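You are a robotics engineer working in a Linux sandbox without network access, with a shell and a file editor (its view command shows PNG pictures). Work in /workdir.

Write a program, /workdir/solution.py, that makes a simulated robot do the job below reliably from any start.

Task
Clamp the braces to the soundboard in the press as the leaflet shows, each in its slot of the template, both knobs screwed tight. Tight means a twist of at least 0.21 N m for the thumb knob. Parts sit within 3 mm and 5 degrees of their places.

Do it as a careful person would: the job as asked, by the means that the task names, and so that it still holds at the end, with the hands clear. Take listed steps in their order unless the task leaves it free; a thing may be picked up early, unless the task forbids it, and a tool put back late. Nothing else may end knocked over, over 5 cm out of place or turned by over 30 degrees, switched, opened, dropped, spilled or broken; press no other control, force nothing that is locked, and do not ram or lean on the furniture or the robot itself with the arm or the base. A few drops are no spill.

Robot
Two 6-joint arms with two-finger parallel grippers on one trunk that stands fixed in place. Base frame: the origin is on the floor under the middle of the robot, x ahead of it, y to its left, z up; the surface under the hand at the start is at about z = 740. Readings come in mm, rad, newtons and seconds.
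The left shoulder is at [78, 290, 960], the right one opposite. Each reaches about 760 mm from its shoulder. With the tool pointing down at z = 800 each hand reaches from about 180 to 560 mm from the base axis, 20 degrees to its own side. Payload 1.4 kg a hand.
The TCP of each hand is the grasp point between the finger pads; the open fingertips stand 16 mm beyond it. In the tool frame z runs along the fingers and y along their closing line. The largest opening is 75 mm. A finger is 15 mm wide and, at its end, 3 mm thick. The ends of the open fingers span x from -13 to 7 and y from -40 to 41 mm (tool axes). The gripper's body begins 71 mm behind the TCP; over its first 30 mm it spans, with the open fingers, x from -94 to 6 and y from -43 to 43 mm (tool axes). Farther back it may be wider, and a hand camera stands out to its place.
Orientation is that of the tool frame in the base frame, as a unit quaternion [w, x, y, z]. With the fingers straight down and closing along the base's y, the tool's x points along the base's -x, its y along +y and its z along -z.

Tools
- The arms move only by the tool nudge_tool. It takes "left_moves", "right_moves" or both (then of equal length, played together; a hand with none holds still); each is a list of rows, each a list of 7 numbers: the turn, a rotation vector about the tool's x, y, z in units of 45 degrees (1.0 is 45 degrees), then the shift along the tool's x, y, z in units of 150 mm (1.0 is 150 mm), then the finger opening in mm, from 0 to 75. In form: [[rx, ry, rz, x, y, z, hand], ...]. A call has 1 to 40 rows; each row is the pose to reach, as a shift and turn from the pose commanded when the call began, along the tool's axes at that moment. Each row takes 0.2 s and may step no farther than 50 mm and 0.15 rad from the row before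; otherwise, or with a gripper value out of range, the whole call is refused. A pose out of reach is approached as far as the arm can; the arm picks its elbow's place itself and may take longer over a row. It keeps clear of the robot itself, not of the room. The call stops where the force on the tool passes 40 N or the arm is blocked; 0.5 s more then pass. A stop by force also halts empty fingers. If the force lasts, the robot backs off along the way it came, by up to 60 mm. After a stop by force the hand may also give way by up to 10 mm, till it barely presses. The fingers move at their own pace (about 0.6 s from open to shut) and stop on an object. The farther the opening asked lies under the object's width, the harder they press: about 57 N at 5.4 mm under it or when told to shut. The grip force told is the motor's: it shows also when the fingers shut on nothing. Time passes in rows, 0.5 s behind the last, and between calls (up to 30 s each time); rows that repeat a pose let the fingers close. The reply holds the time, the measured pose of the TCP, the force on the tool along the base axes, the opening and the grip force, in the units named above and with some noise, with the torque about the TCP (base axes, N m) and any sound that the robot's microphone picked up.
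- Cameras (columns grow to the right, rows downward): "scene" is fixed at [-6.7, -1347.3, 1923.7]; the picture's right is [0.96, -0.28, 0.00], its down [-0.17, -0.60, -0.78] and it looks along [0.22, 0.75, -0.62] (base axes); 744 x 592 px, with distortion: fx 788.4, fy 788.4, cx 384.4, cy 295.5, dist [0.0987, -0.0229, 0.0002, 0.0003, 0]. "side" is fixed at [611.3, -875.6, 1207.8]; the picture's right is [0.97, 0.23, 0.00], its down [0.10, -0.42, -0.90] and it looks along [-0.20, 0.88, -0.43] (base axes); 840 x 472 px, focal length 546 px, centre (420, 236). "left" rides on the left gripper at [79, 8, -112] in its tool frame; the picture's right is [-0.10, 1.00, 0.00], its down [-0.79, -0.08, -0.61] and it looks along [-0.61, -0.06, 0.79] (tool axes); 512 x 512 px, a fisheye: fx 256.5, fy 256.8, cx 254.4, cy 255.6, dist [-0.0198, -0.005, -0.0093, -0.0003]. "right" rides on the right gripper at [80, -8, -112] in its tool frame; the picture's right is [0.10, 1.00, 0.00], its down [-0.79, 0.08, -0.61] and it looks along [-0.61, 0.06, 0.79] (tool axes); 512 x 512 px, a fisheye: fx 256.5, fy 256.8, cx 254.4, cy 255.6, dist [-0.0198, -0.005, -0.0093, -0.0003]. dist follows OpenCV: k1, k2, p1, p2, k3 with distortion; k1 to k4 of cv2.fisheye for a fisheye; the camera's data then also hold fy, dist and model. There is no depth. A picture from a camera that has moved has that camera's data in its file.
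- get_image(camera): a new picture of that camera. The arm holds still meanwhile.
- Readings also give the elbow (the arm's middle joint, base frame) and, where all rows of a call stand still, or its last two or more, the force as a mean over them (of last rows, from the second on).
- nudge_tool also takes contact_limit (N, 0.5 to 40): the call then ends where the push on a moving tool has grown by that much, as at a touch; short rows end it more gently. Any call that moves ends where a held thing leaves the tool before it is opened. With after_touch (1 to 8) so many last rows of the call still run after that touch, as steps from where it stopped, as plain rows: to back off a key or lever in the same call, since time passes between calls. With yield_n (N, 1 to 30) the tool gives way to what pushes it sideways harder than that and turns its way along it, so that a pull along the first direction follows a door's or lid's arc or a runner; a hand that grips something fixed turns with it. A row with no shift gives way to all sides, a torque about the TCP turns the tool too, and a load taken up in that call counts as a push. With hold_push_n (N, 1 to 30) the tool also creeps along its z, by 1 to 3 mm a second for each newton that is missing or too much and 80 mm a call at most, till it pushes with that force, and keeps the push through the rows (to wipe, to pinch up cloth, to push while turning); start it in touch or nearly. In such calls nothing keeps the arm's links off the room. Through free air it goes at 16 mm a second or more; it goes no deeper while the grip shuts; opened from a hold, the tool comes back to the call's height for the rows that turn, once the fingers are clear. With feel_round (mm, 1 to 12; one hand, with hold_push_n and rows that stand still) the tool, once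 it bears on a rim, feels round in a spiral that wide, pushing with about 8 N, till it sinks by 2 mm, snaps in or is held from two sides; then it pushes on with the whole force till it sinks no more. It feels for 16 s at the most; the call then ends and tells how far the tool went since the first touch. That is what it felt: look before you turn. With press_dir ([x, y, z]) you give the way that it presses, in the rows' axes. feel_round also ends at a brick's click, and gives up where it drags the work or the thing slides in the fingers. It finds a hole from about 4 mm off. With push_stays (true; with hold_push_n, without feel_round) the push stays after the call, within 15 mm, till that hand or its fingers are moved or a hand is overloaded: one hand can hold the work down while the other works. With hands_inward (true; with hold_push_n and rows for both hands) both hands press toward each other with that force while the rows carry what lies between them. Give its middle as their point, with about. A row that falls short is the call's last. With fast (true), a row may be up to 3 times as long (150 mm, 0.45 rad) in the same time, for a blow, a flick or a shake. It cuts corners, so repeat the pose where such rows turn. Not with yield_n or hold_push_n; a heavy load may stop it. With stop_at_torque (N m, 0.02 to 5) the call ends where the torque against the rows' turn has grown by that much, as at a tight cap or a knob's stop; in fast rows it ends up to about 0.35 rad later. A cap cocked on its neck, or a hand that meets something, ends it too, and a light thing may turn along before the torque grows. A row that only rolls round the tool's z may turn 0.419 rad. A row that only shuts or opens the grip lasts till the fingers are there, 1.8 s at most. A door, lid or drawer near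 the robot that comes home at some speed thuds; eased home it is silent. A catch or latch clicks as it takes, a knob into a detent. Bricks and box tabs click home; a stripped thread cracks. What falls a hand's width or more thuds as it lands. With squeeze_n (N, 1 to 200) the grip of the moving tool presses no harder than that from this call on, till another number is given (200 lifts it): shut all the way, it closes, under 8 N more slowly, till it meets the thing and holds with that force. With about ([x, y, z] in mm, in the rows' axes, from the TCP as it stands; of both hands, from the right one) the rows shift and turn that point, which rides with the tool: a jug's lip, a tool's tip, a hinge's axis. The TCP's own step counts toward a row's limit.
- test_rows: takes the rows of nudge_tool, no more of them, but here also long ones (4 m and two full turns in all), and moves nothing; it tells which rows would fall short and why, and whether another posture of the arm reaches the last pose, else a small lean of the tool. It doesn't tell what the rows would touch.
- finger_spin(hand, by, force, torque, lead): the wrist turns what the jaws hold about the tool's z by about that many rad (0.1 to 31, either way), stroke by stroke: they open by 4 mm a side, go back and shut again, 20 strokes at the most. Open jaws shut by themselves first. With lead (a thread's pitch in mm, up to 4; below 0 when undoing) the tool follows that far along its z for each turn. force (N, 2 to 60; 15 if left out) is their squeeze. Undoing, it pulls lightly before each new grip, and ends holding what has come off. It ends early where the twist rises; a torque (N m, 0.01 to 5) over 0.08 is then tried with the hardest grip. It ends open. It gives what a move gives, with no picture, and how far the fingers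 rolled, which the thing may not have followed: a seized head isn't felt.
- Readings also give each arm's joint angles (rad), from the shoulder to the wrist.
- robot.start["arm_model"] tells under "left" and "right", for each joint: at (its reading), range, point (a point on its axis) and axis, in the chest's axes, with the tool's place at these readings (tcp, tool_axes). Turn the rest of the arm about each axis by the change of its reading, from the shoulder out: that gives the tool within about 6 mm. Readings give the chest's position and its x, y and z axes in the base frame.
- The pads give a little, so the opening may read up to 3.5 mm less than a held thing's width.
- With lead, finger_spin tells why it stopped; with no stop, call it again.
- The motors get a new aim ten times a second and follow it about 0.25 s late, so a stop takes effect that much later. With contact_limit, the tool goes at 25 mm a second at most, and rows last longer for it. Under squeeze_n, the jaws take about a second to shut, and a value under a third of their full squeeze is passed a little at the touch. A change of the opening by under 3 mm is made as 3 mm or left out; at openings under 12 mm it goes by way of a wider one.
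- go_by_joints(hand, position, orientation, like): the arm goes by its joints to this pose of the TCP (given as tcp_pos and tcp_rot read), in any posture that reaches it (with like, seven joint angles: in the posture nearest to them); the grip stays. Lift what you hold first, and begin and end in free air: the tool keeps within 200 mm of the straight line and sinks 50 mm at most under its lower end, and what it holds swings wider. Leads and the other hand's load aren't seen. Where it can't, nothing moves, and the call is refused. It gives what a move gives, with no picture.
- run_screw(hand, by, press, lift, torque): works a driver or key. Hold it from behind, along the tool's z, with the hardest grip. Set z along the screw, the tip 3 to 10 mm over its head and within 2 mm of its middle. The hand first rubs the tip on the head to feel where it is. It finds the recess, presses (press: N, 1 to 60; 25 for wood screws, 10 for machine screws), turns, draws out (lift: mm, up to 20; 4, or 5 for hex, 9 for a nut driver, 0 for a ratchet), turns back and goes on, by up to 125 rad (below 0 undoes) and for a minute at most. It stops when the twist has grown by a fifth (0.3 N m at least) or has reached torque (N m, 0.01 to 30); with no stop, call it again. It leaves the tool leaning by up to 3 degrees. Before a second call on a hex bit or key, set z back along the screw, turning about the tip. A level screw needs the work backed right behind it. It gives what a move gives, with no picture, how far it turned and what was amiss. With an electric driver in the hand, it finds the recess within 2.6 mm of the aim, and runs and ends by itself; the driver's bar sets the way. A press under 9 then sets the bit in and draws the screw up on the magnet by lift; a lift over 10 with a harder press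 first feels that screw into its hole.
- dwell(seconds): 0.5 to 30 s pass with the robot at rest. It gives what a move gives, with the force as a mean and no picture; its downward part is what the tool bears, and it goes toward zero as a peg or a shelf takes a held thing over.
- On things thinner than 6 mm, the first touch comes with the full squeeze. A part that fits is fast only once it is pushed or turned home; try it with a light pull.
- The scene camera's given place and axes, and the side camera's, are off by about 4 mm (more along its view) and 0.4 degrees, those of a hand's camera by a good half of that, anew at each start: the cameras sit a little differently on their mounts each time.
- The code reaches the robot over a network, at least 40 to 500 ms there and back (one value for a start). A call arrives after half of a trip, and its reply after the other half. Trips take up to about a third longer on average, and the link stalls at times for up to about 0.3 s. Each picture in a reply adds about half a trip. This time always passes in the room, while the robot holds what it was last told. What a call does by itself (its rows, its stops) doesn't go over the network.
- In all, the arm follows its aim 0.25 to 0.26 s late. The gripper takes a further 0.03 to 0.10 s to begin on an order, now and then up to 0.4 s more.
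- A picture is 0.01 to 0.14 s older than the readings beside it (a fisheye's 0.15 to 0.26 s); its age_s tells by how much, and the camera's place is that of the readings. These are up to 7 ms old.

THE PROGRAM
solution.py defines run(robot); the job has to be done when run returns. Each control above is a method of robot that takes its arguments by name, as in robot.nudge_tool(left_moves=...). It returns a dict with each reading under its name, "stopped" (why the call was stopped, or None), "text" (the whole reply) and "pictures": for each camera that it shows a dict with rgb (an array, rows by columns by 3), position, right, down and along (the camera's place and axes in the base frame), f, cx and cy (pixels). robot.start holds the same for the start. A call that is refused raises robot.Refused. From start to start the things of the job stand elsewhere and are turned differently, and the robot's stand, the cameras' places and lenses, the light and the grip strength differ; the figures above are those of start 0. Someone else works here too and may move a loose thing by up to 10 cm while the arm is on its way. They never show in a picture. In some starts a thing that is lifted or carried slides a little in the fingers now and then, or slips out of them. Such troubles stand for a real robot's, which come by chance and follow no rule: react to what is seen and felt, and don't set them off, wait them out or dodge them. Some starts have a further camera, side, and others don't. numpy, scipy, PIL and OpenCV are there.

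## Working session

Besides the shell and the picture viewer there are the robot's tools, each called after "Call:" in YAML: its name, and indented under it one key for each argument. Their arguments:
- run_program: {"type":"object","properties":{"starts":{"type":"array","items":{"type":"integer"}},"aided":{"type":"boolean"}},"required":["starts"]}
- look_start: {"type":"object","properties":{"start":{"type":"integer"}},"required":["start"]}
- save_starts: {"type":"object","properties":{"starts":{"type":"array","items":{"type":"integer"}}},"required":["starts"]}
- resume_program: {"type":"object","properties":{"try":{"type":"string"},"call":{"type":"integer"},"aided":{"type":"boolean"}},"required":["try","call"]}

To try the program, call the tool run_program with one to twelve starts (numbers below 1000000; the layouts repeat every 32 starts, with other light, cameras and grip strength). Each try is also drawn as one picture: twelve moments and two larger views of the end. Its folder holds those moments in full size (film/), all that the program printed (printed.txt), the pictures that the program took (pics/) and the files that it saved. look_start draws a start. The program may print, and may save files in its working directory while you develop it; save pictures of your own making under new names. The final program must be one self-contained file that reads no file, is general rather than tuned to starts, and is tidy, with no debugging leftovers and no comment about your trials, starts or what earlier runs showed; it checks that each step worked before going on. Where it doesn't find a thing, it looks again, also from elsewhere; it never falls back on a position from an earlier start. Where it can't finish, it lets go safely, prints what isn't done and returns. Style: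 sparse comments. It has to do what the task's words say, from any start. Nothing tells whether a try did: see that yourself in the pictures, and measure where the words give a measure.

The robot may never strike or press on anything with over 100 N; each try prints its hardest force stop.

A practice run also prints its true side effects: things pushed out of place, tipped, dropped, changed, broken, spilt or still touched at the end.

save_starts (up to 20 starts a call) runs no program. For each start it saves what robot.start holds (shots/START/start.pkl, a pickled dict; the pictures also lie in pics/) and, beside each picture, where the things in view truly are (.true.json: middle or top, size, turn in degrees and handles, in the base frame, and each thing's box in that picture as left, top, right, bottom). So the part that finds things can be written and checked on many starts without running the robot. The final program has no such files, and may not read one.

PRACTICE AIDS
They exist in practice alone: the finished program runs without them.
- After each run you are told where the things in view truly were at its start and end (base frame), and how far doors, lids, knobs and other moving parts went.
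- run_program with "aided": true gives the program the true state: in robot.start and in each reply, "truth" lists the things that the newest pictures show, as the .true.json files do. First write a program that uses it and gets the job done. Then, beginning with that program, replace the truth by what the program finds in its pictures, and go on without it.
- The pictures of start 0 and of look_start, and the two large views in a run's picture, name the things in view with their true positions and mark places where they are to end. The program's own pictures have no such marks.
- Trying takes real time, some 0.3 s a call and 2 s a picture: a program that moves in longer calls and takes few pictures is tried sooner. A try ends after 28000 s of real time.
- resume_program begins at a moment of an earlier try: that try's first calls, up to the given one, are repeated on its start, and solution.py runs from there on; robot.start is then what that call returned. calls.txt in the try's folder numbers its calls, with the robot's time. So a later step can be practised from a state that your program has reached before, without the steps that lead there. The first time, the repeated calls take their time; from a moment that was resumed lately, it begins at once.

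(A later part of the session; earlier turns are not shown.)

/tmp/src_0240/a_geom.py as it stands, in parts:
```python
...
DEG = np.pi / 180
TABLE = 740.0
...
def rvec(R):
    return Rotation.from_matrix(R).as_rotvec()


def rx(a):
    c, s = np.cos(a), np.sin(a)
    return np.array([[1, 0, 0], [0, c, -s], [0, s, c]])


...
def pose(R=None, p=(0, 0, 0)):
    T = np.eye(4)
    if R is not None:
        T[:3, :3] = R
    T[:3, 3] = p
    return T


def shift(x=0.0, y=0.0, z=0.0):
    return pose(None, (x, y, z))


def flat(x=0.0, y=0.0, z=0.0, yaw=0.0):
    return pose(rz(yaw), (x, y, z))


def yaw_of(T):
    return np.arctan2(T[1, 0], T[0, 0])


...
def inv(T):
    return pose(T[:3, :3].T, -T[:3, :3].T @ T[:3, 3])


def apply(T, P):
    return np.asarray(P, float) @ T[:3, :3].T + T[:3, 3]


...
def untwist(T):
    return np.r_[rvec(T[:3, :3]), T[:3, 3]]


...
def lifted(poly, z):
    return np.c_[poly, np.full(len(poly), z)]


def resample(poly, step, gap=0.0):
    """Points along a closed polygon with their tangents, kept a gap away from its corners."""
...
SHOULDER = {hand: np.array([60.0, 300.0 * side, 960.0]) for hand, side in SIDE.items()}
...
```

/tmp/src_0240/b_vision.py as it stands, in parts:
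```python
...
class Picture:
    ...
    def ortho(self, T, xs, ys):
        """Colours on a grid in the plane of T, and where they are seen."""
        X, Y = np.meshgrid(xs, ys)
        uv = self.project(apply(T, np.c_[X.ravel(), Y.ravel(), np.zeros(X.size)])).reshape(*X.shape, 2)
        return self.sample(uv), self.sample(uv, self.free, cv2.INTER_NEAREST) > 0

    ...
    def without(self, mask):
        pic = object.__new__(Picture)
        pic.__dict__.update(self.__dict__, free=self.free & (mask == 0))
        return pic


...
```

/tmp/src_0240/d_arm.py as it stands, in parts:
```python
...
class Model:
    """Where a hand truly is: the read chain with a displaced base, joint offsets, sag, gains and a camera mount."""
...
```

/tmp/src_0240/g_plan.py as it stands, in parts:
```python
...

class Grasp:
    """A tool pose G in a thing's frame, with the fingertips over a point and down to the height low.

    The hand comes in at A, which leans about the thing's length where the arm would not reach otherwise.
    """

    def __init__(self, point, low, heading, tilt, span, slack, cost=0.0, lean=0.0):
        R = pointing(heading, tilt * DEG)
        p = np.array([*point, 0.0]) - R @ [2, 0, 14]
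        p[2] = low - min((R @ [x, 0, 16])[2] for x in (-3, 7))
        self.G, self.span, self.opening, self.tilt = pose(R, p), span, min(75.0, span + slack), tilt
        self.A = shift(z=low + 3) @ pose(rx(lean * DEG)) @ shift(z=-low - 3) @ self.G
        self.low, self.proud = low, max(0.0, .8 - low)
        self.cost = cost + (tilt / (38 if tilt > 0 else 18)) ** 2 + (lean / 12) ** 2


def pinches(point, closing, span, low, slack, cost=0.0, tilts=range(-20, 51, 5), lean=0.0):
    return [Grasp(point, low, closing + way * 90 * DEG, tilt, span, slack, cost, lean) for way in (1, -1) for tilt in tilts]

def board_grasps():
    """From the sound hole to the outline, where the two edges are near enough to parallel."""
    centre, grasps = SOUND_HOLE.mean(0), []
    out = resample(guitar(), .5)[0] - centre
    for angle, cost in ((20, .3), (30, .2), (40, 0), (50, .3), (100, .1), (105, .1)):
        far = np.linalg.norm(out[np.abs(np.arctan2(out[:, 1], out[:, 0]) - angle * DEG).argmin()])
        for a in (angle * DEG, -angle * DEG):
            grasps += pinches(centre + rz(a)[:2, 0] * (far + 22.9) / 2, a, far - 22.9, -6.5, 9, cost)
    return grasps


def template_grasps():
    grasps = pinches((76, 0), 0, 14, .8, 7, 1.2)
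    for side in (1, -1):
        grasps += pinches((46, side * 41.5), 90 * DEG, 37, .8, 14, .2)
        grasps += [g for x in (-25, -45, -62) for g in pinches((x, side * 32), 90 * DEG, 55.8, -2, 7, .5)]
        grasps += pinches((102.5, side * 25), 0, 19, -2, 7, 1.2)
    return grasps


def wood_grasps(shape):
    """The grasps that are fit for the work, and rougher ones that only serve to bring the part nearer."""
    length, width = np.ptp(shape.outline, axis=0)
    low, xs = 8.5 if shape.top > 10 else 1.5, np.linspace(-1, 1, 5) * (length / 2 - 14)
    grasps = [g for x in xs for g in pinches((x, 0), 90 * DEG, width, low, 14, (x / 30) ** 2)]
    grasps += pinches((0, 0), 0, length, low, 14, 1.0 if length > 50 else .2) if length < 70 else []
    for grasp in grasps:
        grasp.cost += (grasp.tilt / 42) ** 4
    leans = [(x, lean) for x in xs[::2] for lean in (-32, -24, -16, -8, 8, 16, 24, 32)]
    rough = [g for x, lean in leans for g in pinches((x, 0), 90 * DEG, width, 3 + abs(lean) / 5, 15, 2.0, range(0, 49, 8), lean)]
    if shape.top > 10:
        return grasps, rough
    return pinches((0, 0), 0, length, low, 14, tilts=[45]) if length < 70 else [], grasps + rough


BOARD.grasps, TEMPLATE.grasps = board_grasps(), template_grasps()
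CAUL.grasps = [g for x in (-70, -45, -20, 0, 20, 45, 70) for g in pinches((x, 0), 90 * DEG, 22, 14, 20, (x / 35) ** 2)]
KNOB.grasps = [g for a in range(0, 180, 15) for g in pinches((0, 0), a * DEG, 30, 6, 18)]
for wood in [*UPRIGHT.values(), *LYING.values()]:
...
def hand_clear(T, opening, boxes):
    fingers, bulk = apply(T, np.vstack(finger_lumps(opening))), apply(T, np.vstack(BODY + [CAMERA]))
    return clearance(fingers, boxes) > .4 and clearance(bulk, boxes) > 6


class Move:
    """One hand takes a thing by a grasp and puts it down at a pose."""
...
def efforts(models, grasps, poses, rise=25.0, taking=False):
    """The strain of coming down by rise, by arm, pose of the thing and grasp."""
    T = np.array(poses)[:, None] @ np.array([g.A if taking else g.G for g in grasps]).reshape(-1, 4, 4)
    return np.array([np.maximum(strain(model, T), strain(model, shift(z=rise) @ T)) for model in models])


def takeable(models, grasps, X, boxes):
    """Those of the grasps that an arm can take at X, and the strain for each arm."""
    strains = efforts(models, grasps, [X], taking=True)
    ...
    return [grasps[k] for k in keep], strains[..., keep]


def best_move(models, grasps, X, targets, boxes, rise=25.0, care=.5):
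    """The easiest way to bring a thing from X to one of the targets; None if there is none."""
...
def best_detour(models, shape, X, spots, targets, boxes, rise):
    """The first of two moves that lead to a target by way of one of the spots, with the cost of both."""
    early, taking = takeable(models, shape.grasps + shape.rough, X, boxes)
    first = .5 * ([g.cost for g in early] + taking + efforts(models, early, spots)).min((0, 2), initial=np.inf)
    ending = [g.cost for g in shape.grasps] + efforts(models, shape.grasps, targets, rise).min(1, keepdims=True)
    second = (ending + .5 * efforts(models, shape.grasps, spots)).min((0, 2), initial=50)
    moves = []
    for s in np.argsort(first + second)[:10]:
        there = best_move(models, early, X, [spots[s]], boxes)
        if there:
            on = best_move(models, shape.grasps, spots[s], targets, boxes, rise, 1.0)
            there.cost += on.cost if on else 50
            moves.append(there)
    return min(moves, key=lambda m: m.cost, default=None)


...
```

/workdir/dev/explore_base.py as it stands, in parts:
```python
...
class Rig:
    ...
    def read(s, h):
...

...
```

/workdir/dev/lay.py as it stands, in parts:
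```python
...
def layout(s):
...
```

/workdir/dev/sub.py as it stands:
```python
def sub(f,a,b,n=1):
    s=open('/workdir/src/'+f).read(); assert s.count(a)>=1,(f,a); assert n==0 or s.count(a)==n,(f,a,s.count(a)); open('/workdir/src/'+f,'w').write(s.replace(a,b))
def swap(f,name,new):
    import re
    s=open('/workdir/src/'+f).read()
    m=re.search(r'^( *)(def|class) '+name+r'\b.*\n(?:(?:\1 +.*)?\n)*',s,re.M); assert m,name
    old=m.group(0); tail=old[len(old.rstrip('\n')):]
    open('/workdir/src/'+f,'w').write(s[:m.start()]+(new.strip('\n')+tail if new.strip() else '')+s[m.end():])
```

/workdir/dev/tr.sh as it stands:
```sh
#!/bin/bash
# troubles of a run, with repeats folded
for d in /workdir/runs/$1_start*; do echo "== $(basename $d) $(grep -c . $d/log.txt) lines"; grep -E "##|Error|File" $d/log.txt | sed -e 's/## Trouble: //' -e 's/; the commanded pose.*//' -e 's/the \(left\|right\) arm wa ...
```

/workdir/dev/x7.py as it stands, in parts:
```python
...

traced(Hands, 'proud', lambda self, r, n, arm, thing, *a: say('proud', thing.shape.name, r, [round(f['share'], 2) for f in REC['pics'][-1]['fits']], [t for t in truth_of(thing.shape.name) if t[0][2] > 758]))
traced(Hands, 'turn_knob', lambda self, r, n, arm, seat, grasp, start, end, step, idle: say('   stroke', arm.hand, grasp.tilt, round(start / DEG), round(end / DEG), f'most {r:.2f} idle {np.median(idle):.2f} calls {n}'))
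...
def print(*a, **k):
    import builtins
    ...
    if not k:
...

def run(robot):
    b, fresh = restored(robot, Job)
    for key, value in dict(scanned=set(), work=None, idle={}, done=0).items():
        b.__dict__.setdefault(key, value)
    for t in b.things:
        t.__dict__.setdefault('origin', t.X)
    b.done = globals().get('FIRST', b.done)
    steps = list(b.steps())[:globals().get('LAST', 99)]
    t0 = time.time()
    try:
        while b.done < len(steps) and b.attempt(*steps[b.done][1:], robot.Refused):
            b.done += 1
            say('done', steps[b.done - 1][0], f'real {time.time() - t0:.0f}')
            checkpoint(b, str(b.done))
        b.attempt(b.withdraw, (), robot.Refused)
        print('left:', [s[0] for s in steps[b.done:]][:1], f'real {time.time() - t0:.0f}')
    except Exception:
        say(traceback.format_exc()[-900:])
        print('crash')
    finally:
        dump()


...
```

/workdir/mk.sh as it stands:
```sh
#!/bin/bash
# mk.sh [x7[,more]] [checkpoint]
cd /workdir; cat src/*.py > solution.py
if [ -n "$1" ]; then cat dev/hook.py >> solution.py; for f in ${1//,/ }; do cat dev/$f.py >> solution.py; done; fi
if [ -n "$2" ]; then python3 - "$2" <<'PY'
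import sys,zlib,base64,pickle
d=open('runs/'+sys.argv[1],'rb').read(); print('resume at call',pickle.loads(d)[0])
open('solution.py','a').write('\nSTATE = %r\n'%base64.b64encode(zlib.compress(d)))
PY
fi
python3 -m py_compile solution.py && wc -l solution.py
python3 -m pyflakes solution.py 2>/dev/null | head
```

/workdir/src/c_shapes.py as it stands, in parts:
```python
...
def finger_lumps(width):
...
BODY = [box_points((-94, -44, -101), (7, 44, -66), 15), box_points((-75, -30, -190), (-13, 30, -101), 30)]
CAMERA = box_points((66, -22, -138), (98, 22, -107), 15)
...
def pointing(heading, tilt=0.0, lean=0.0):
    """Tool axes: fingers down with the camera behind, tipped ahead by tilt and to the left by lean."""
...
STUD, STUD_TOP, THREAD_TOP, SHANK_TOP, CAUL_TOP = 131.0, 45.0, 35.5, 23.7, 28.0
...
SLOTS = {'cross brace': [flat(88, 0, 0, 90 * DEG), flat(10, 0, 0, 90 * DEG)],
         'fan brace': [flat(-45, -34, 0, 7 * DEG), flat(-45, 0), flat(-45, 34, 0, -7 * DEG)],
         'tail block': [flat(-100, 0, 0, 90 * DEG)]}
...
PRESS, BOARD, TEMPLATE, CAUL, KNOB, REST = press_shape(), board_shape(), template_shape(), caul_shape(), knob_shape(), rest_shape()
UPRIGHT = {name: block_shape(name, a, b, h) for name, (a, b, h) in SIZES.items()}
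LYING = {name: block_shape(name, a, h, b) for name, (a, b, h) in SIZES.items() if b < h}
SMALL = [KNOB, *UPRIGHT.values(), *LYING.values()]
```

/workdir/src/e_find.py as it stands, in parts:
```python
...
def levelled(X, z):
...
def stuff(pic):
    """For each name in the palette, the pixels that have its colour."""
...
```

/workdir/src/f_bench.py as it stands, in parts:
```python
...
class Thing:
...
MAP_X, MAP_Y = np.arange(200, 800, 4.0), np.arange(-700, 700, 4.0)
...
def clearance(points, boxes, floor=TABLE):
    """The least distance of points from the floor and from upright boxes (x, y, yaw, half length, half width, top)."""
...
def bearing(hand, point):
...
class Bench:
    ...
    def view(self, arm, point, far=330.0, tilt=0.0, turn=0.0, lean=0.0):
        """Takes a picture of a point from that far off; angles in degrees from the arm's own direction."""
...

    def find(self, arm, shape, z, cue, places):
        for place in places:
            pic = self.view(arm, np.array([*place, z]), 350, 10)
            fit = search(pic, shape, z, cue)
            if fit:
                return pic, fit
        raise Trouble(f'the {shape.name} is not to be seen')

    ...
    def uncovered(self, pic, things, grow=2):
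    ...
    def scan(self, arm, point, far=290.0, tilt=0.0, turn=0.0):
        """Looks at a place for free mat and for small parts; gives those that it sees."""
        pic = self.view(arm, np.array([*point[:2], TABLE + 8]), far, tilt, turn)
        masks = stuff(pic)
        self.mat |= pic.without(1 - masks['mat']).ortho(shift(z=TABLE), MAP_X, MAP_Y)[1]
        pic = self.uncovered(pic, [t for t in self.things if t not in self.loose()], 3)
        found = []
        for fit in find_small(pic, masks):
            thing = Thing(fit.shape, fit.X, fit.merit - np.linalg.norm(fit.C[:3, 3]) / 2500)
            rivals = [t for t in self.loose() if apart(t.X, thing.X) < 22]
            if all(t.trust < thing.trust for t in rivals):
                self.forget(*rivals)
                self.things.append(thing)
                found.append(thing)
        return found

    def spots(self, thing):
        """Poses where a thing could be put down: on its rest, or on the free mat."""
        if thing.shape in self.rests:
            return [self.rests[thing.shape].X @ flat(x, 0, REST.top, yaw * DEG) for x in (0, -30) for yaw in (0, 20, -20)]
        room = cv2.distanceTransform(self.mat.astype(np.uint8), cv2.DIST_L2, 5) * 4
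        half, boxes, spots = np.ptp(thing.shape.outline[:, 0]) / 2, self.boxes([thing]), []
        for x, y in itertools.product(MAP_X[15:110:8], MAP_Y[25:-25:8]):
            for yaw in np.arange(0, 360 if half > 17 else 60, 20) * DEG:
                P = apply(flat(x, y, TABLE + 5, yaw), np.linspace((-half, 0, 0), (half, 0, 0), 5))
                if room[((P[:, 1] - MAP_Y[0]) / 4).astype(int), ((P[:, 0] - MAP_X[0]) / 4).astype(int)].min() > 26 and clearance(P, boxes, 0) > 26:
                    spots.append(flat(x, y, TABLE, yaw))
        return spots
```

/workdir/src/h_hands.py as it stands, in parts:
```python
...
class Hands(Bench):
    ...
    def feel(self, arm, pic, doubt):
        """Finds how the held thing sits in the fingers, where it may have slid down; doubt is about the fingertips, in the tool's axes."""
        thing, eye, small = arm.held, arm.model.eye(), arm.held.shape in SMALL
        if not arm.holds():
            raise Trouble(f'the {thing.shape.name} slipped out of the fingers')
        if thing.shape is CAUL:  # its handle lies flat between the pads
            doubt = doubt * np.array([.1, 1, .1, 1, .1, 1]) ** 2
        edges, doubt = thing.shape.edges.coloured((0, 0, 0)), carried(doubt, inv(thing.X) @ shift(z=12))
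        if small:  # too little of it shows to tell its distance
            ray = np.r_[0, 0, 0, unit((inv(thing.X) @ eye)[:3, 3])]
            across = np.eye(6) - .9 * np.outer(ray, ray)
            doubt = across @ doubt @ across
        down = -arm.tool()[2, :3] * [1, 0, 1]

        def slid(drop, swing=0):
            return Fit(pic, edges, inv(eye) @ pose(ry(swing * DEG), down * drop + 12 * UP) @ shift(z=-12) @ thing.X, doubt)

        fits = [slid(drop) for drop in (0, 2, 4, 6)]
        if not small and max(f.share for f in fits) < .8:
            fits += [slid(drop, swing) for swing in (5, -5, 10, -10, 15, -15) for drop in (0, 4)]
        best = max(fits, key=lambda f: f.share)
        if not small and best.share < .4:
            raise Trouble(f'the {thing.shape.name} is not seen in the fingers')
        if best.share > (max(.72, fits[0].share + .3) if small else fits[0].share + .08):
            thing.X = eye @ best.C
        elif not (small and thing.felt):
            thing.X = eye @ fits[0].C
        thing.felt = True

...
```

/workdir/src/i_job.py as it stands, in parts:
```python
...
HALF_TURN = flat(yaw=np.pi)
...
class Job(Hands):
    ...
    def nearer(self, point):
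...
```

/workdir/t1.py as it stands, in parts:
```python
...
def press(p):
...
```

```bash
cd /workdir && cat > /tmp/e.py <<'E'
exec(open('dev/sub.py').read())
swap('g_plan.py','Grasp','''
class Grasp:
    """A tool pose G in a thing's frame, with the fingertips over a point and down to the height low.

    The hand comes in at A, which leans about the thing's length where the arm would not reach otherwise.
    The fingers then turn the thing square to them, unless they wedge it as it stands.
    """

    def __init__(self, point, low, heading, tilt, span, slack, cost=0.0, lean=0.0, wedged=False):
        R = pointing(heading, tilt * DEG)
        p = np.array([*point, 0.0]) - R @ [2, 0, 14]
        p[2] = low - min((R @ [x, 0, 16])[2] for x in (-3, 7))
        self.A = shift(z=low + 3) @ pose(rx(lean * DEG)) @ shift(z=-low - 3) @ pose(R, p)
        self.G, self.span, self.opening = self.A if wedged else pose(R, p), span, min(75.0, span + slack)
        self.tilt, self.wedged, self.low, self.proud = tilt, wedged, low, max(0.0, .8 - low)
        self.cost = cost + (tilt / (38 if tilt > 0 else 18)) ** 2 + (lean / 12) ** 2
''')
swap('g_plan.py','pinches','''
def pinches(point, closing, span, low, slack, cost=0.0, tilts=range(-20, 51, 5), **leaning):
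    return [Grasp(point, low, closing + way * 90 * DEG, tilt, span, slack, cost, **leaning) for way in (1, -1) for tilt in tilts]
''')
sub('g_plan.py','range(0, 49, 8), lean)]','range(0, 49, 8), lean=lean)]')
swap('g_plan.py','template_grasps','''
def template_grasps():
    grasps = pinches((49, 0), 0, 67.6, .8, 7, .3) + pinches((19.4, 0), 0, 8.4, .8, 7, .8)
    for side in (1, -1):
        grasps += pinches((46, side * 41.5), 90 * DEG, 37, .8, 14, .5)
        grasps += [g for x, cost in ((-25, .3), (-45, .7), (-62, 1.4)) for g in pinches((x, side * 32), 90 * DEG, 55.8, -2, 7, cost)]
    return grasps


def caul_grasps():
    grasps = [g for x in (-70, -45, -20, 0, 20, 45, 70) for g in pinches((x, 0), 90 * DEG, 22, 14, 20, (x / 35) ** 2)]
    return grasps + [g for x in (-45, -20, 0, 20, 45) for lean in (-20, -15, 15, 20)
                     for g in pinches((x, 0), 90 * DEG, 24.5, 21, 20, 6 + (x / 35) ** 2, lean=lean, wedged=True)]
''')
sub('g_plan.py','''BOARD.grasps, TEMPLATE.grasps = board_grasps(), template_grasps()
CAUL.grasps = [g for x in (-70, -45, -20, 0, 20, 45, 70) for g in pinches((x, 0), 90 * DEG, 22, 14, 20, (x / 35) ** 2)]
''','''BOARD.grasps, BOARD.rough, TEMPLATE.grasps, CAUL.grasps = board_grasps(-6.5), board_grasps(.5), template_grasps(), caul_grasps()
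''')
sub('g_plan.py','def board_grasps():','def board_grasps(low):')
sub('g_plan.py','far - 22.9, -6.5, 9, cost)','far - 22.9, low, 9, cost + 9 * (low > 0))')
sub('h_hands.py','if thing.shape is CAUL:  #','if thing.shape is CAUL and not thing.grasp.wedged:  #')
sub('f_bench.py','''            return [self.rests[thing.shape].X @ flat(x, 0, REST.top, yaw * DEG) for x in (0, -30) for yaw in (0, 20, -20)]
''','''            spots = [self.rests[thing.shape].X @ flat(x, 0, REST.top, yaw * DEG) for x in (0, -30, -55) for yaw in (0, 20, -20)]
            return [X for X in spots if clearance(apply(X, lifted(resample(thing.shape.outline, 8)[0], 0)), self.press.boxes()) > 6]
''')
E
python3 /tmp/e.py && cat > dev/plan.py <<'E'
exec(open('/workdir/dev/lay.py').read())
import sys
def bench(s):
    L=layout(s); b=object.__new__(Job); b.models=[Model('left'),Model('right')]
    b.press=Thing(PRESS,L['press']); b.stack=[]; b.mat=np.zeros((len(MAP_Y),len(MAP_X)),bool)
    b.plates={BOARD:Thing(BOARD,L['board']),TEMPLATE:Thing(TEMPLATE,L['template']),CAUL:Thing(CAUL,L['caul'])}
    b.rests={k:Thing(REST,levelled(b.plates[k].X,TABLE)) for k in (BOARD,TEMPLATE)}
    b.things=[b.press,*b.plates.values(),*b.rests.values()]
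    return b,L
def tell(m):
    if not m: return 'NONE'
    g=m.grasp; p=apply(g.G,[2,0,14])
    return f'{m.cost:.1f}{m.hand[0].upper()}({p[0]:.0f},{p[1]:.0f})t{g.tilt}'+('W' if g.wedged else '')
def plan(b,thing,targets,rise):
    out=[]
    for stops in range(4):
        boxes=b.boxes([thing])
        move=direct=best_move(b.models,thing.shape.grasps,thing.X,targets,boxes,rise,1.0)
        if not direct or direct.cost>3+2*stops:
            spots=b.spots(thing)
            detour=spots and best_detour(b.models,thing.shape,thing.X,spots,targets,boxes,rise)
            if detour and (not direct or detour.cost+1+2*stops<direct.cost): move=detour
        out.append(tell(move))
        if not move: break
        thing.X=move.to
        if move is direct: break
    return '>'.join(out)
if __name__=='__main__':
  for s in [int(a) for a in sys.argv[1:]] or range(32):
    b,L=bench(s); row=[]
    for shape,z in ((BOARD,0),(TEMPLATE,2),(CAUL,18)):
        T=[b.press.X@shift(z=z)]+[b.press.X@shift(z=z)@HALF_TURN]*(shape is CAUL)
        row.append(plan(b,b.plates[shape],T,STUD_TOP+8-z)); b.plates[shape].X=T[0]
    print(s,int(b.press.X[0,3]),' | '.join(row))
E
time python3 dev/plan.py
```

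```text
0 485 1.1L(36,-37)t5 | 1.4R(-25,32)t30 | 0.6L(0,0)t15
1 585 1.8L(36,37)t15>1.6L(92,17)t35 | 2.7R(-25,32)t45 | 9.4R(0,-0)t40W
2 485 2.8L(36,-37)t5 | 1.1R(-25,32)t25 | 0.9L(0,0)t25
3 535 2.6L(39,37)t25>2.1L(92,17)t40 | 0.9R(-25,32)t15 | 1.2R(0,0)t-10
4 585 1.8L(36,37)t30>1.3L(85,33)t30 | 3.2R(-25,32)t50 | 7.8L(-20,0)t50
5 535 1.2L(36,-37)t25>0.8L(85,33)t20 | 1.8R(-25,32)t35 | 1.9L(0,0)t40
6 535 0.7L(36,-37)t10>0.6L(85,33)t15 | 1.8R(-25,32)t35 | 1.9L(0,0)t40
7 485 0.8L(36,37)t5>0.7L(85,33)t15 | 0.6R(-25,32)t10 | 0.7R(0,0)t20
8 585 1.9L(36,37)t15>1.6L(92,17)t35 | 2.7R(-25,32)t45 | 9.4R(0,-0)t40W
9 535 0.8L(36,-37)t15>0.6L(85,33)t15 | 1.8R(-25,32)t35 | 1.9L(0,0)t40
10 485 1.1L(36,-37)t5 | 1.4R(-25,32)t30 | 0.6L(0,0)t15
11 635 2.7L(36,37)t30>2.1L(89,25)t45 | 50.4R(-25,-32)t15>50.5R(46,-42)t20>50.5R(46,-42)t20>50.5R(46,-42)t20 | 11.5L(0,-1)t45W
12 485 0.8L(36,37)t5>0.7L(85,33)t15 | 0.6R(-25,32)t10 | 0.7R(0,0)t20
13 585 1.9L(36,37)t15>1.6L(92,17)t35 | 2.7R(-25,32)t45 | 9.4R(0,-0)t40W
14 535 0.7L(36,37)t10>0.6L(85,33)t15 | 1.8R(-25,32)t35 | 1.9L(0,0)t40
15 485 0.5L(36,37)t5>0.4L(85,33)t10 | 1.1R(-25,32)t5 | 1.1R(0,0)t30
16 535 1.3L(36,-37)t20>0.9L(85,33)t25 | 1.4R(-25,32)t30 | 2.1R(0,0)t45
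17 585 1.9L(36,-37)t15>1.6L(92,17)t35 | 2.7R(-25,32)t45 | 9.4R(0,-0)t40W
18 585 2.4L(36,-37)t35>1.6L(85,33)t40 | 3.2R(-25,32)t50 | 7.8L(-20,0)t50
19 535 1.6L(36,37)t5>1.4L(92,17)t30 | 1.1R(-25,32)t20 | 1.7R(0,0)t35
20 485 0.5L(36,37)t5>0.4L(85,33)t10 | 0.9R(-25,32)t15 | 1.1R(0,0)t30
21 485 0.5L(36,37)t5>0.4L(85,33)t10 | 0.8R(-25,32)t15 | 1.1R(0,0)t30
22 535 0.8L(36,-37)t15>0.6L(85,33)t15 | 1.8R(-25,32)t35 | 1.9L(0,0)t40
23 485 2.8L(36,-37)t5 | 1.1R(-25,32)t25 | 0.9L(0,0)t25
24 535 1.6L(36,37)t10>1.4L(92,17)t30 | 1.1R(-25,32)t20 | 1.7R(0,0)t35
25 535 1.9L(36,37)t5>1.8L(89,-25)t35 | 0.9R(-25,32)t15 | 1.3R(0,0)t-10
26 485 1.9R(39,-37)t40 | 0.6R(-25,32)t5 | 0.5R(0,0)t15
27 485 2.9L(36,-37)t5 | 1.1R(-25,32)t25 | 0.9L(0,0)t25
28 485 0.8L(36,37)t10>0.7L(85,33)t15 | 0.6R(-25,32)t10 | 0.7R(0,0)t20
29 535 0.6L(36,-37)t5>0.4L(85,33)t15 | 2.2R(-25,32)t45 | 1.5L(0,0)t-10
30 535 1.0L(36,37)t5>0.9L(85,33)t20 | 1.4R(-25,32)t30 | 2.1R(0,0)t45
31 535 0.6L(36,-37)t10>0.4L(85,33)t15 | 2.2R(-25,32)t45 | 1.5L(0,0)t-10
real	1m36.559s
user	1m36.619s
sys	0m0.084s
```

```bash
cd /workdir && cat > /tmp/s.py <<'E'
exec(open('/workdir/dev/plan.py').read().split("if __name__")[0])
b,L=bench(11); t=b.plates[TEMPLATE]; b.plates[BOARD].X=b.press.X
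T=[b.press.X@shift(z=2)]
G=TEMPLATE.grasps+pinches((102.5,25),0,19,-2,7)+pinches((76,0),0,14,.8,7)
E=efforts(b.models,G,T,51)
ok=[(m,k) for m in range(2) for k in range(len(G)) if np.isfinite(E[m,0,k])]
for m,k in ok:
    g=G[k]; 
    best=[]
    for x,y,yaw in itertools.product((0,-30,-55,-80),(0,-20),range(-60,61,20)):
        X=b.rests[TEMPLATE].X@flat(x,y,24,yaw*DEG); e=efforts(b.models,[g],[X])[m,0,0]
        if np.isfinite(e): best.append((round(e,1),x,y,yaw))
    print('LR'[m],apply(g.G,[2,0,14]).round(),g.tilt,round(np.arctan2(-g.G[1,0],-g.G[0,0])/DEG),round(E[m,0,k],1),sorted(best)[:3], sorted(b for b in best if abs(b[3])<=20)[:1])
print([(k,X[:2,3].round()) for k,X,_ in L['small']],L['holder'][:2,3])
E
python3 /tmp/s.py
```

```text
L [49.  0.  5.] 35 -90 2.3 [] []
L [49.  0.  6.] 40 -90 0.7 [(np.float64(2.0), -80, 0, 60), (np.float64(7.9), -80, 0, 40)] []
L [49.  0.  6.] 45 -90 0.4 [(np.float64(0.7), -80, 0, 60), (np.float64(1.3), -80, 0, 40), (np.float64(1.4), -80, -20, 60)] []
L [49.  0.  6.] 50 -90 0.2 [(np.float64(0.4), -80, 0, 60), (np.float64(0.5), -80, 0, 40), (np.float64(0.6), -80, -20, 60)] [(np.float64(3.4), -80, 0, 20)]
L [19.  0.  6.] 40 -90 1.4 [(np.float64(4.5), -80, 0, 60), (np.float64(5.3), -80, 0, 40)] []
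L [19.  0.  6.] 45 -90 0.5 [(np.float64(1.1), -80, 0, 40), (np.float64(1.1), -80, 0, 60), (np.float64(2.9), -80, -20, 40)] [(np.float64(4.5), -80, 0, 20)]
L [19.  0.  6.] 50 -90 0.3 [(np.float64(0.5), -80, 0, 40), (np.float64(0.5), -80, 0, 60), (np.float64(0.9), -80, -20, 40)] [(np.float64(1.2), -80, 0, 20)]
L [102.  25.   2.] 25 -90 2.3 [] []
L [102.  25.   2.] 30 -90 0.7 [(np.float64(2.9), -80, 0, 60)] []
L [102.  25.   3.] 35 -90 0.3 [(np.float64(0.8), -80, 0, 60), (np.float64(1.6), -80, -20, 60), (np.float64(2.3), -55, 0, 60)] []
L [102.  25.   3.] 40 -90 0.2 [(np.float64(0.4), -80, 0, 60), (np.float64(0.6), -80, -20, 60), (np.float64(0.7), -55, 0, 60)] []
L [102.  25.   3.] 45 -90 0.1 [(np.float64(0.2), -80, 0, 60), (np.float64(0.3), -80, -20, 60), (np.float64(0.3), -55, 0, 60)] []
L [102.  25.   3.] 50 -90 0.1 [(np.float64(0.1), -80, 0, 60), (np.float64(0.2), -80, -20, 60), (np.float64(0.2), -55, 0, 60)] []
L [76.  0.  5.] 30 -90 6.9 [] []
L [76.  0.  5.] 35 -90 1.2 [(np.float64(7.8), -80, 0, 60)] []
L [76.  0.  6.] 40 -90 0.5 [(np.float64(1.2), -80, 0, 60), (np.float64(3.5), -80, -20, 60), (np.float64(5.5), -55, 0, 60)] []
L [76.  0.  6.] 45 -90 0.3 [(np.float64(0.5), -80, 0, 60), (np.float64(0.9), -80, -20, 60), (np.float64(1.1), -55, 0, 60)] []
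L [76.  0.  6.] 50 -90 0.2 [(np.float64(0.3), -80, 0, 60), (np.float64(0.4), -80, -20, 60), (np.float64(0.5), -55, 0, 60)] []
[('cross brace', array([ 402., -205.])), ('cross brace', array([ 574., -437.])), ('fan brace', array([ 758., -458.])), ('fan brace', array([ 438., -439.])), ('fan brace', array([ 753., -274.])), ('tail block', array([ 533., -274.])), ('thumb knob', array([389., 315.])), ('thumb knob', array([416., 467.]))] [ 563. -350.]
```

```bash
cd /workdir && cat > /tmp/e.py <<'E'
exec(open('dev/sub.py').read())
swap('f_bench.py','spots','''
    def spots(self, thing):
        """Poses where a thing could be put down: on its rest, or on the free mat."""
        shape, spots = thing.shape, []
        rim = lifted(resample(shape.outline, 15)[0], 0)
        if shape in self.rests:
            spots = [self.rests[shape].X @ flat(x, 0, REST.top, yaw * DEG) for x in (0, -30, -55) for yaw in (0, 20, -20)]
            spots = [X for X in spots if clearance(apply(X, rim), self.press.boxes()) > 6]
        if shape in (BOARD, CAUL):
            return spots
        room = cv2.distanceTransform(np.pad(self.mat[1:-1, 1:-1], 1).astype(np.uint8), cv2.DIST_L2, 5) * 4
        area, boxes = np.vstack([rim, rim / 2]), self.boxes([thing])
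        for x, y, yaw in itertools.product(MAP_X[15:110:8], MAP_Y[25:-25:8], np.arange(0, 60 if shape is KNOB else 360, 20) * DEG):
            P = apply(flat(x, y, TABLE + 5, yaw), area)
            cells = np.clip((P[:, 1::-1] - (MAP_Y[0], MAP_X[0])) // 4, 0, np.array(room.shape) - 1).astype(int)
            if room[tuple(cells.T)].min() > 20 and clearance(P, boxes, 0) > 20:
                spots.append(flat(x, y, TABLE, yaw))
        return spots
''')
sub('f_bench.py','''    def find(self, arm, shape, z, cue, places):
        for place in places:
            pic = self.view(arm, np.array([*place, z]), 350, 10)
''','''    def chart(self, pic):
        """Notes where a picture shows free mat; gives its colour masks."""
        masks = stuff(pic)
        self.mat |= pic.without(1 - masks['mat']).ortho(shift(z=TABLE), MAP_X, MAP_Y)[1]
        return masks

    def find(self, arm, shape, z, cue, places):
        for place in places:
            pic = self.view(arm, np.array([*place, z]), 350, 10)
            if self.press:
                self.chart(pic)
''')
sub('f_bench.py','''        masks = stuff(pic)
        self.mat |= pic.without(1 - masks['mat']).ortho(shift(z=TABLE), MAP_X, MAP_Y)[1]
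        pic = self.uncovered(''','''        masks = self.chart(pic)
        pic = self.uncovered(''')
E
python3 /tmp/e.py; cat > /tmp/s.py <<'E'
exec(open('/workdir/dev/plan.py').read().split("if __name__")[0])
def full(s):
    b,L=bench(s); b.mat[:,3:]=True
    X,Y=np.meshgrid(MAP_X,MAP_Y); P=apply(inv(L['holder']),np.c_[X.ravel(),Y.ravel(),0*X.ravel()])
    b.mat&=~((np.abs(P[:,0])<45)&(np.abs(P[:,1])<110)).reshape(X.shape)
    for k,X,tilt in L['small']:
        sh=KNOB if 'knob' in k else (LYING if tilt>45 else UPRIGHT)[k]
        b.things.append(Thing(sh,X))
    return b
if len(sys.argv)>1 and sys.argv[1]=='T':
    b=full(11); b.plates[BOARD].X=b.press.X; t=time.time()
    print(plan(b,b.plates[TEMPLATE],[b.press.X@shift(z=2)],51),time.time()-t)
else:
  for s in range(int(sys.argv[1]),32,2):
    b=full(s); b.plates[BOARD].X=b.press.X; T=b.plates[TEMPLATE].X=b.press.X@shift(z=2); row=[]
    for name in SLOTS:
        for t,slot in zip([t for t in b.things if t.shape.name==name],SLOTS[name]):
            if t.shape.top<10: t.X=T@slot; continue
            p=t.X[:2,3].round()
            r=plan(b,t,[T@slot,T@slot@HALF_TURN],20); t.X=T@slot
            if 'NONE' in r or float(r.split('>')[0].split('L')[0].split('R')[0])>7: row.append(f'{name[0]}{p} {r}')
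    print(s,int(b.press.X[0,3]),' | '.join(row),flush=True)
E
python3 /tmp/s.py T; (python3 /tmp/s.py 0 > /tmp/o0 & python3 /tmp/s.py 1 > /tmp/o1; wait; sort -n /tmp/o0 /tmp/o1 | awk 'NF>2')
```

```text
6.3L(-62,32)t50>2.1L(49,0)t45 1.899374008178711
11 635 f[ 758. -458.] 12.2R(20,0)t48>7.2R(0,0)t50 | f[ 753. -274.] 13.8R(20,0)t40>5.6R(0,0)t40
19 535 f[ 578. -555.] 8.4R(10,0)t45
25 535 c[ 668. -577.] NONE
```

```bash
cd /workdir && cat > /tmp/s3.py <<'E'
exec(open('/tmp/s.py').read().split("if len(sys.argv)")[0])
for s in range(32):
    b=full(s)
    for t in b.things:
        if t.shape in SMALL:
            h='left' if t.X[1,3]>0 else 'right'; d=np.linalg.norm(t.X[:2,3]-SHOULDER[h][:2])
            if d>625:
                G=t.shape.grasps+t.shape.rough
                g,st=takeable(b.models,G,t.X,b.boxes([t]))
                print(s,t.shape.name,t.shape.top,t.X[:2,3].round(),'d',round(d),'rel yaw',round((yaw_of(t.X)-bearing(h,t.X[:3,3]))/DEG+90)%180-90,'n',len(g),'min strain',round(st.min(initial=99),1))
E
python3 /tmp/s3.py; dev/tr.sh 031 | cut -c1-170 | grep -A12 -E "start(4|25) "
```

```text
0 tail block 16 [ 695. -229.] d 639 rel yaw -71 n 19 min strain 0.4
1 cross brace 16 [ 693. -232.] d 637 rel yaw 8 n 6 min strain 0.6
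1 fan brace 16 [ 742. -472.] d 703 rel yaw 15 n 8 min strain 0.9
4 fan brace 16 [ 683. -476.] d 647 rel yaw 37 n 43 min strain 0.1
4 tail block 16 [ 751. -240.] d 694 rel yaw -88 n 0 min strain 99.0
5 tail block 16 [ 712. -337.] d 653 rel yaw 14 n 40 min strain 0.3
8 fan brace 16 [ 719. -224.] d 663 rel yaw 46 n 7 min strain 0.5
8 fan brace 16 [ 738. -417.] d 688 rel yaw 15 n 17 min strain 0.5
8 knob 17 [725. 181.] d 676 rel yaw -32 n 0 min strain 99.0
11 fan brace 16 [ 758. -458.] d 716 rel yaw -18 n 3 min strain 1.5
11 fan brace 16 [ 753. -274.] d 693 rel yaw -52 n 1 min strain 2.4
12 cross brace 16 [ 707. -438.] d 662 rel yaw -65 n 26 min strain 0.4
13 fan brace 16 [ 715. -429.] d 668 rel yaw -89 n 14 min strain 0.8
13 fan brace 16 [ 712. -261.] d 653 rel yaw -45 n 11 min strain 0.5
14 fan brace 16 [ 699. -333.] d 640 rel yaw 21 n 61 min strain 0.1
16 fan brace 16 [ 749. -224.] d 693 rel yaw 55 n 11 min strain 0.7
17 fan brace 16 [ 734. -400.] d 681 rel yaw 78 n 0 min strain 99.0
17 fan brace 16 [ 653. -524.] d 634 rel yaw 32 n 58 min strain 0.1
17 knob 17 [676. 473.] d 640 rel yaw -25 n 10 min strain 0.3
22 fan brace 16 [ 705. -389.] d 651 rel yaw 60 n 32 min strain 0.3
22 knob 17 [701. 283.] d 641 rel yaw 62 n 6 min strain 0.4
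25 cross brace 16 [ 668. -577.] d 668 rel yaw -76 n 18 min strain 1.6
26 fan brace 16 [ 639. -536.] d 625 rel yaw -7 n 58 min strain 0.1
30 cross brace 16 [ 746. -471.] d 707 rel yaw -12 n 9 min strain 0.8
30 fan brace 16 [ 686. -346.] d 628 rel yaw -53 n 26 min strain 0.2
31 cross brace 16 [ 694. -206.] d 641 rel yaw -48 n 18 min strain 0.2
== 031_start25 196 lines
  [246s c157 p47] the cross brace is not where it was
  [767s c438 p117] the caul hangs on the studs (+1)
  [897s c499 p139] the caul is not where it was
  [1095s c600 p164] the caul hangs on the studs (+2)
  [1314s c689 p193] ## left: ['the caul'] real 1645
== 031_start4 312 lines
  [888s c475 p116] the fan brace does not go in (+3)
  [2162s c1055 p230] the tail block cannot be reached (+5)
  [2236s c1100 p243] ## left: ['tail block 1'] real 2252
== 031_start5 146 lines
  [1048s c459 p110] the tail block is not where it was
  [1184s c526 p124] the tail block is not down in its slot
  [1193s c531 p125] the tail block is not where it was (+3)
  [1231s c550 p128] ## left: ['tail block 1'] real 1189
== 031_start8 118 lines
  [719s c352 p87] the fan brace does not go in
  [755s c367 p90] the fan brace is not where it was (+4)
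  [860s c413 p105] ## left: ['fan brace 1'] real 763
```

```bash
cd /workdir && cat > /tmp/s3.py <<'E'
exec(open('/tmp/s.py').read().split("if len(sys.argv)")[0])
for s,xy in ((4,(751,-240)),(8,(725,181)),(17,(734,-400)),(25,(668,-577)),(11,(753,-274))):
    b=full(s); t=min(b.things,key=lambda t:np.linalg.norm(t.X[:2,3]-xy))
    G=t.shape.grasps+t.shape.rough; B=b.boxes([t,b.plates[BOARD],b.plates[TEMPLATE]])
    st=efforts(b.models,G,[t.X],taking=True)[:,0].min(0)
    rows=[]
    for g,e in zip(G,st):
        if np.isfinite(e):
            T=t.X@g.A
            rows.append((round(clearance(apply(T,np.vstack(BODY+[CAMERA])),B),1),round(clearance(apply(T,np.vstack(finger_lumps(g.opening))),B),1),round(e,1),g.tilt,round(g.span),round(np.linalg.norm(rvec(g.A[:3,:3]@g.G[:3,:3].T))/DEG)))
    print(s,t.shape.name,len(rows),[tuple(map(float,r)) for r in sorted(rows,reverse=True)[:6]])
    if s==25:
        g,stt=takeable(b.models,G,t.X,B); sp=b.spots(t); print(len(sp), np.isfinite(efforts(b.models,g,sp)).sum())
E
python3 /tmp/s3.py
```

```text
4 tail block 1 [(7.4, 8.5, 4.8, 50.0, 40.0, 0.0)]
8 knob 6 [(15.4, 6.0, 5.0, 45.0, 30.0, 0.0), (9.1, 6.0, 1.2, 50.0, 30.0, 0.0), (3.2, 6.0, 1.8, 50.0, 30.0, 0.0), (-0.0, 6.0, 8.2, 45.0, 30.0, 0.0), (-3.1, 6.0, 1.5, 50.0, 30.0, 0.0), (-8.6, 6.0, 5.7, 50.0, 30.0, 0.0)]
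17 fan brace 1 [(8.9, 8.5, 2.1, 50.0, 68.0, 0.0)]
25 cross brace 18 [(56.1, 2.1, 4.3, 0.0, 9.0, 32.0), (56.1, 2.1, 2.5, 0.0, 9.0, 32.0), (55.4, 2.1, 7.5, 8.0, 9.0, 32.0), (55.4, 2.1, 3.6, 8.0, 9.0, 32.0), (53.4, 2.1, 5.9, 16.0, 9.0, 32.0), (53.4, 2.1, 2.7, 16.0, 9.0, 32.0)]
2387 21049
11 fan brace 10 [(21.8, 2.6, 2.4, 32.0, 7.0, 32.0), (15.2, 2.6, 6.1, 40.0, 7.0, 32.0), (8.2, 2.5, 5.6, 40.0, 7.0, 24.0), (5.0, 2.6, 1.9, 40.0, 7.0, 32.0), (4.6, 2.6, 1.0, 40.0, 7.0, 32.0), (4.2, 2.6, 2.1, 48.0, 7.0, 32.0)]
```

```bash
cd /workdir && cat > /tmp/s3.py <<'E'
exec(open('/tmp/s.py').read().split("if len(sys.argv)")[0])
b=full(25); t=min(b.things,key=lambda t:np.linalg.norm(t.X[:2,3]-(668,-577)))
b.plates[BOARD].X=b.press.X; T=b.plates[TEMPLATE].X=b.press.X@shift(z=2)
for slot in SLOTS['cross brace']:
    X=t.X; print(plan(b,t,[T@slot,T@slot@HALF_TURN],20)); t.X=X
print([(x.shape.name,x.X[:3,3].round()) for x in b.things if x.shape.name=='cross brace'])
boxes=b.boxes([t]); spots=b.spots(t); targets=[T@slot,T@slot@HALF_TURN]; models=b.models; shape=t.shape
early, taking = takeable(models, shape.grasps + shape.rough, X, boxes)
first = .5 * ([g.cost for g in early] + taking + efforts(models, early, spots)).min((0, 2), initial=np.inf)
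ending = [g.cost for g in shape.grasps] + efforts(models, shape.grasps, targets, 20).min(1, keepdims=True)
second = (ending + .5 * efforts(models, shape.grasps, spots)).min((0, 2), initial=50)
for s in np.argsort(first+second)[:4]: print(first[s],second[s],untwist(spots[s]),tell(best_move(models,early,X,[spots[s]],boxes)))
E
python3 /tmp/s3.py
```

```text
NONE
6.7R(0,0)t32>0.7R(0,0)t20
[('cross brace', array([ 307., -328.,  740.])), ('cross brace', array([ 668., -577.,  740.]))]
5.656018489462923 0.7415849969709862 [   0.      0.      2.79  292.   -408.    740.  ] NONE
5.65654918708945 0.741387617995137 [   0.      0.      2.44  292.   -376.    740.  ] NONE
5.656389019135618 0.7417187836565513 [   0.      0.      2.44  292.   -408.    740.  ] NONE
5.65677964205127 0.7414824849159992 [   0.      0.      2.09  260.   -440.    740.  ] NONE
```

```bash
cd /workdir && cat > /tmp/e.py <<'E'
exec(open('dev/sub.py').read())
swap('g_plan.py','best_move','''
def placing(models, grasps, taking, targets, boxes, rise=25.0, care=.5):
    """The easiest move to one of the targets, given the strain of taking the thing by each grasp; None if there is none."""
    costs = care * (efforts(models, grasps, targets, rise) + [g.cost for g in grasps]) + .5 * taking
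    for index in np.argsort(costs, axis=None)[:600]:
        m, t, g = np.unravel_index(index, costs.shape)
        grasp = grasps[g]
        if np.isfinite(costs[m, t, g]) and hand_clear(shift(z=grasp.proud) @ targets[t] @ grasp.G, min(grasp.opening, grasp.span + 7), boxes):
            return Move(costs[m, t, g], models[m].hand, grasp, targets[t])
    return None


def best_move(models, grasps, X, targets, boxes, rise=25.0, care=.5):
    return placing(models, *takeable(models, grasps, X, boxes), targets, boxes, rise, care)
''')
sub('g_plan.py','''    for s in np.argsort(first + second)[:10]:
        there = best_move(models, early, X, [spots[s]], boxes)
        if there:
''','''    for s in np.argsort(first + second)[:300]:
        there = len(moves) < 10 and placing(models, early, taking, [spots[s]], boxes)
        if there:
''')
swap('g_plan.py','wood_grasps','''
def wood_grasps(shape):
    """The grasps that are fit for the work, and rougher ones that only serve to bring the part nearer."""
    length, width = np.ptp(shape.outline, axis=0)
    low, xs, short = 8.5 if shape.top > 10 else 1.5, np.linspace(-1, 1, 5) * (length / 2 - 14), length < 70
    grasps = [g for x in xs for g in pinches((x, 0), 90 * DEG, width, low, 14, (x / 30) ** 2)]
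    grasps += pinches((0, 0), 0, length, low, 14, 1.0 if length > 50 else .2) * short
    for grasp in grasps:
        grasp.cost += (grasp.tilt / 42) ** 4
    leans = [(x, way * lean) for x in xs[::2] for way in (1, -1) for lean in (8, 16, 24, 32, 40) if lean < 40 or width < 8]
    rough = [g for x, lean in leans for g in pinches((x, 0), 90 * DEG, width, 3 + abs(lean) / 5, 15, 2.0, range(0, 49, 8), lean=lean)]
    if shape.top < 10:
        return pinches((0, 0), 0, length, low, 14, tilts=[45]) * short, grasps + rough
    return grasps, rough + [Grasp((0, way * (2 - width / 2)), 11, way * 90 * DEG, 52, length, 14, 4) for way in (1, -1)] * short
''')
E
python3 /tmp/e.py; sed -i 's/B=b.boxes(\[t,b.plates\[BOARD\],b.plates\[TEMPLATE\]\])/B=b.boxes([t,b.plates[BOARD],b.plates[TEMPLATE]])/' /tmp/s3.py; cat > /tmp/s3.py <<'E'
exec(open('/tmp/s.py').read().split("if len(sys.argv)")[0])
for s,xy in ((4,(751,-240)),(17,(734,-400)),(25,(668,-577)),(11,(753,-274))):
    b=full(s); t=min(b.things,key=lambda t:np.linalg.norm(t.X[:2,3]-xy))
    b.plates[BOARD].X=b.press.X; T=b.plates[TEMPLATE].X=b.press.X@shift(z=2)
    g,st=takeable(b.models,t.shape.grasps+t.shape.rough,t.X,b.boxes([t])); slot=SLOTS[t.shape.name][0]; t0=time.time()
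    print(s,t.shape.name,np.sort(st.min((0,1)))[:4],plan(b,t,[T@slot,T@slot@HALF_TURN],20),round(time.time()-t0,1))
E
python3 /tmp/s3.py; sed -i 's/traced(Job, .find_again./traced(Job, "find_again"/' dev/x7.py; sed -i "s/traced(Hands, 'proud', lambda self, r, n, arm, thing, \*a: say('proud', thing.shape.name, r,/traced(Hands, 'proud', lambda self, r, n, arm, thing, *a: say('proud', thing.shape.name, round(r, 1),/" dev/x7.py; grep -n proud dev/x7.py; ./mk.sh x7
```

```text
7:traced(Hands, 'proud', lambda self, r, n, arm, thing, *a: say('proud', thing.shape.name, round(r, 1), [round(f['share'], 2) for f in REC['pics'][-1]['fits']], [t for t in truth_of(thing.shape.name) if t[0][2] > 758]))
2091 solution.pyTraceback (most recent call last):
  File "/tmp/s3.py", line 1, in <module>
    exec(open('/tmp/s.py').read().split("if len(sys.argv)")[0])
    ~~~~^^^^^^^^^^^^^^^^^^^^^^^^^^^^^^^^^^^^^^^^^^^^^^^^^^^^^^^
  File "<string>", line 1, in <module>
  File "<string>", line 1, in <module>
  File "<string>", line 1, in <module>
  [Previous line repeated 1 more time]
  File "<string>", line 3, in <module>
  File "/workdir/src/g_plan.py", line 69, in <module>
    wood.grasps, wood.rough = wood_grasps(wood)
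                              ~~~~~~~~~~~^^^^^^
  File "/workdir/src/g_plan.py", line 56, in wood_grasps
    grasps += pinches((0, 0), 0, length, low, 14, 1.0 if length > 50 else .2) * short
              ~~~~~~~~~~~~~~~~~~~~~~~~~~~~~~~~~~~~~~~~~~~~~~~~~~~~~~~~~~~~~~~~^~~~~~~
TypeError: can't multiply sequence by non-int of type 'numpy.bool'
```

```bash
cd /workdir && python3 - <<'E'
exec(open('dev/sub.py').read())
sub('g_plan.py','length, width = np.ptp(shape.outline, axis=0)','length, width = np.ptp(shape.outline, axis=0).tolist()')
E
python3 /tmp/s3.py; ./mk.sh x7; echo "LAST = 4" >> solution.py; cat runs/031_start11/log.txt | grep -v "keys\|mend" | cut -c1-160 | head -20
```

```text
4 tail block [4.76] 6.0R(0,0)t50>1.6R(6,0)t30 3.0
17 fan brace [0.92 0.94 1.02 1.07] 6.0R(0,0)t50 3.1
25 cross brace [1.56 1.74 1.78 1.98] 6.9R(30,0)t24>1.3R(0,0)t30 2.5
11 fan brace [0.7  1.28 1.33 1.7 ] 13.3R(-20,0)t32>7.2R(0,0)t50 9.1
2091 solution.py
[52s c29 p11] done finding the press real 43
[66s c36 p14] done finding the plates real 54
[80s c44 p16] took @616,272 lean 0 soundboard left tilt 30 [ 36.11 -36.92  -2.27] span 30.6 width 30.8 calls 8
[91s c50 p16] put [  0.     0.    -0.03 553.45 314.57 764.  ]
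[107s c60 p18] took @632,352 lean 0 soundboard left tilt 50 [84.82 32.57 -1.38] span 55.5 width 53.6 calls 10
[154s c87 p23]    rub False [-1.1 -0.9  1.2]: [ 1.  -3.7  2.4] [-2.7 -2.3  2.9]
[189s c112 p29]    rub True [-2.4 -3.4 -0.1]: [ 1.9 -2.7 -3.6]
[208s c123 p33] proud soundboard [-0.21  0.72] [0.85, 0.62, 0.31, 0.19, 0.35] [([635, 40, 765], -90, 0)]
[208s c123 p33] done the soundboard real 169
[208s c123 p33] ## Trouble: the template cannot be reached
[222s c129 p34] again template [  -0.01   -0.     -0.05  554.13 -213.72  763.84] [([558, -205, 767], 178, 0)]
[222s c129 p34] ## Trouble: the template cannot be reached
[230s c134 p35] again template [  -0.01   -0.     -0.04  554.71 -211.66  764.1 ] [([558, -205, 767], 178, 0)]
[230s c134 p35] ## Trouble: the template cannot be reached
[238s c139 p36] again template [  -0.01   -0.     -0.04  553.73 -210.84  763.56] [([558, -205, 767], 178, 0)]
[238s c139 p36] ## Trouble: the template cannot be reached
[246s c144 p37] again template [  -0.01   -0.     -0.04  553.84 -210.55  764.1 ] [([558, -205, 767], 178, 0)]
[246s c144 p37] ## Trouble: the template cannot be reached
[253s c149 p38] again template [  -0.01   -0.     -0.04  553.53 -210.16  763.75] [([558, -205, 767], 178, 0)]
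[253s c149 p38] ## Trouble: the template cannot be reached
```

```bash
cd /workdir && sed -i 's/way \* 90 \* DEG, 52, length/way * 90 * DEG, 51, length/' src/g_plan.py && python3 /tmp/s3.py | head -1; sed -i "s/    steps = list(b.steps())\[:globals().get('LAST', 99)\]/    steps = list(b.steps())[:globals().get('LAST', 99)]\n    steps = [(n, (lambda *a: None) if k in globals().get('SKIP', ()) else f, a) for k, (n, f, a) in enumerate(steps)]/" dev/x7.py; ./mk.sh x7; echo "LAST = 11; SKIP = range(4, 10)" >> solution.py
```

```text
4 tail block [4.76] 6.0R(0,0)t50>1.6R(6,0)t30 2.9
2092 solution.py
```

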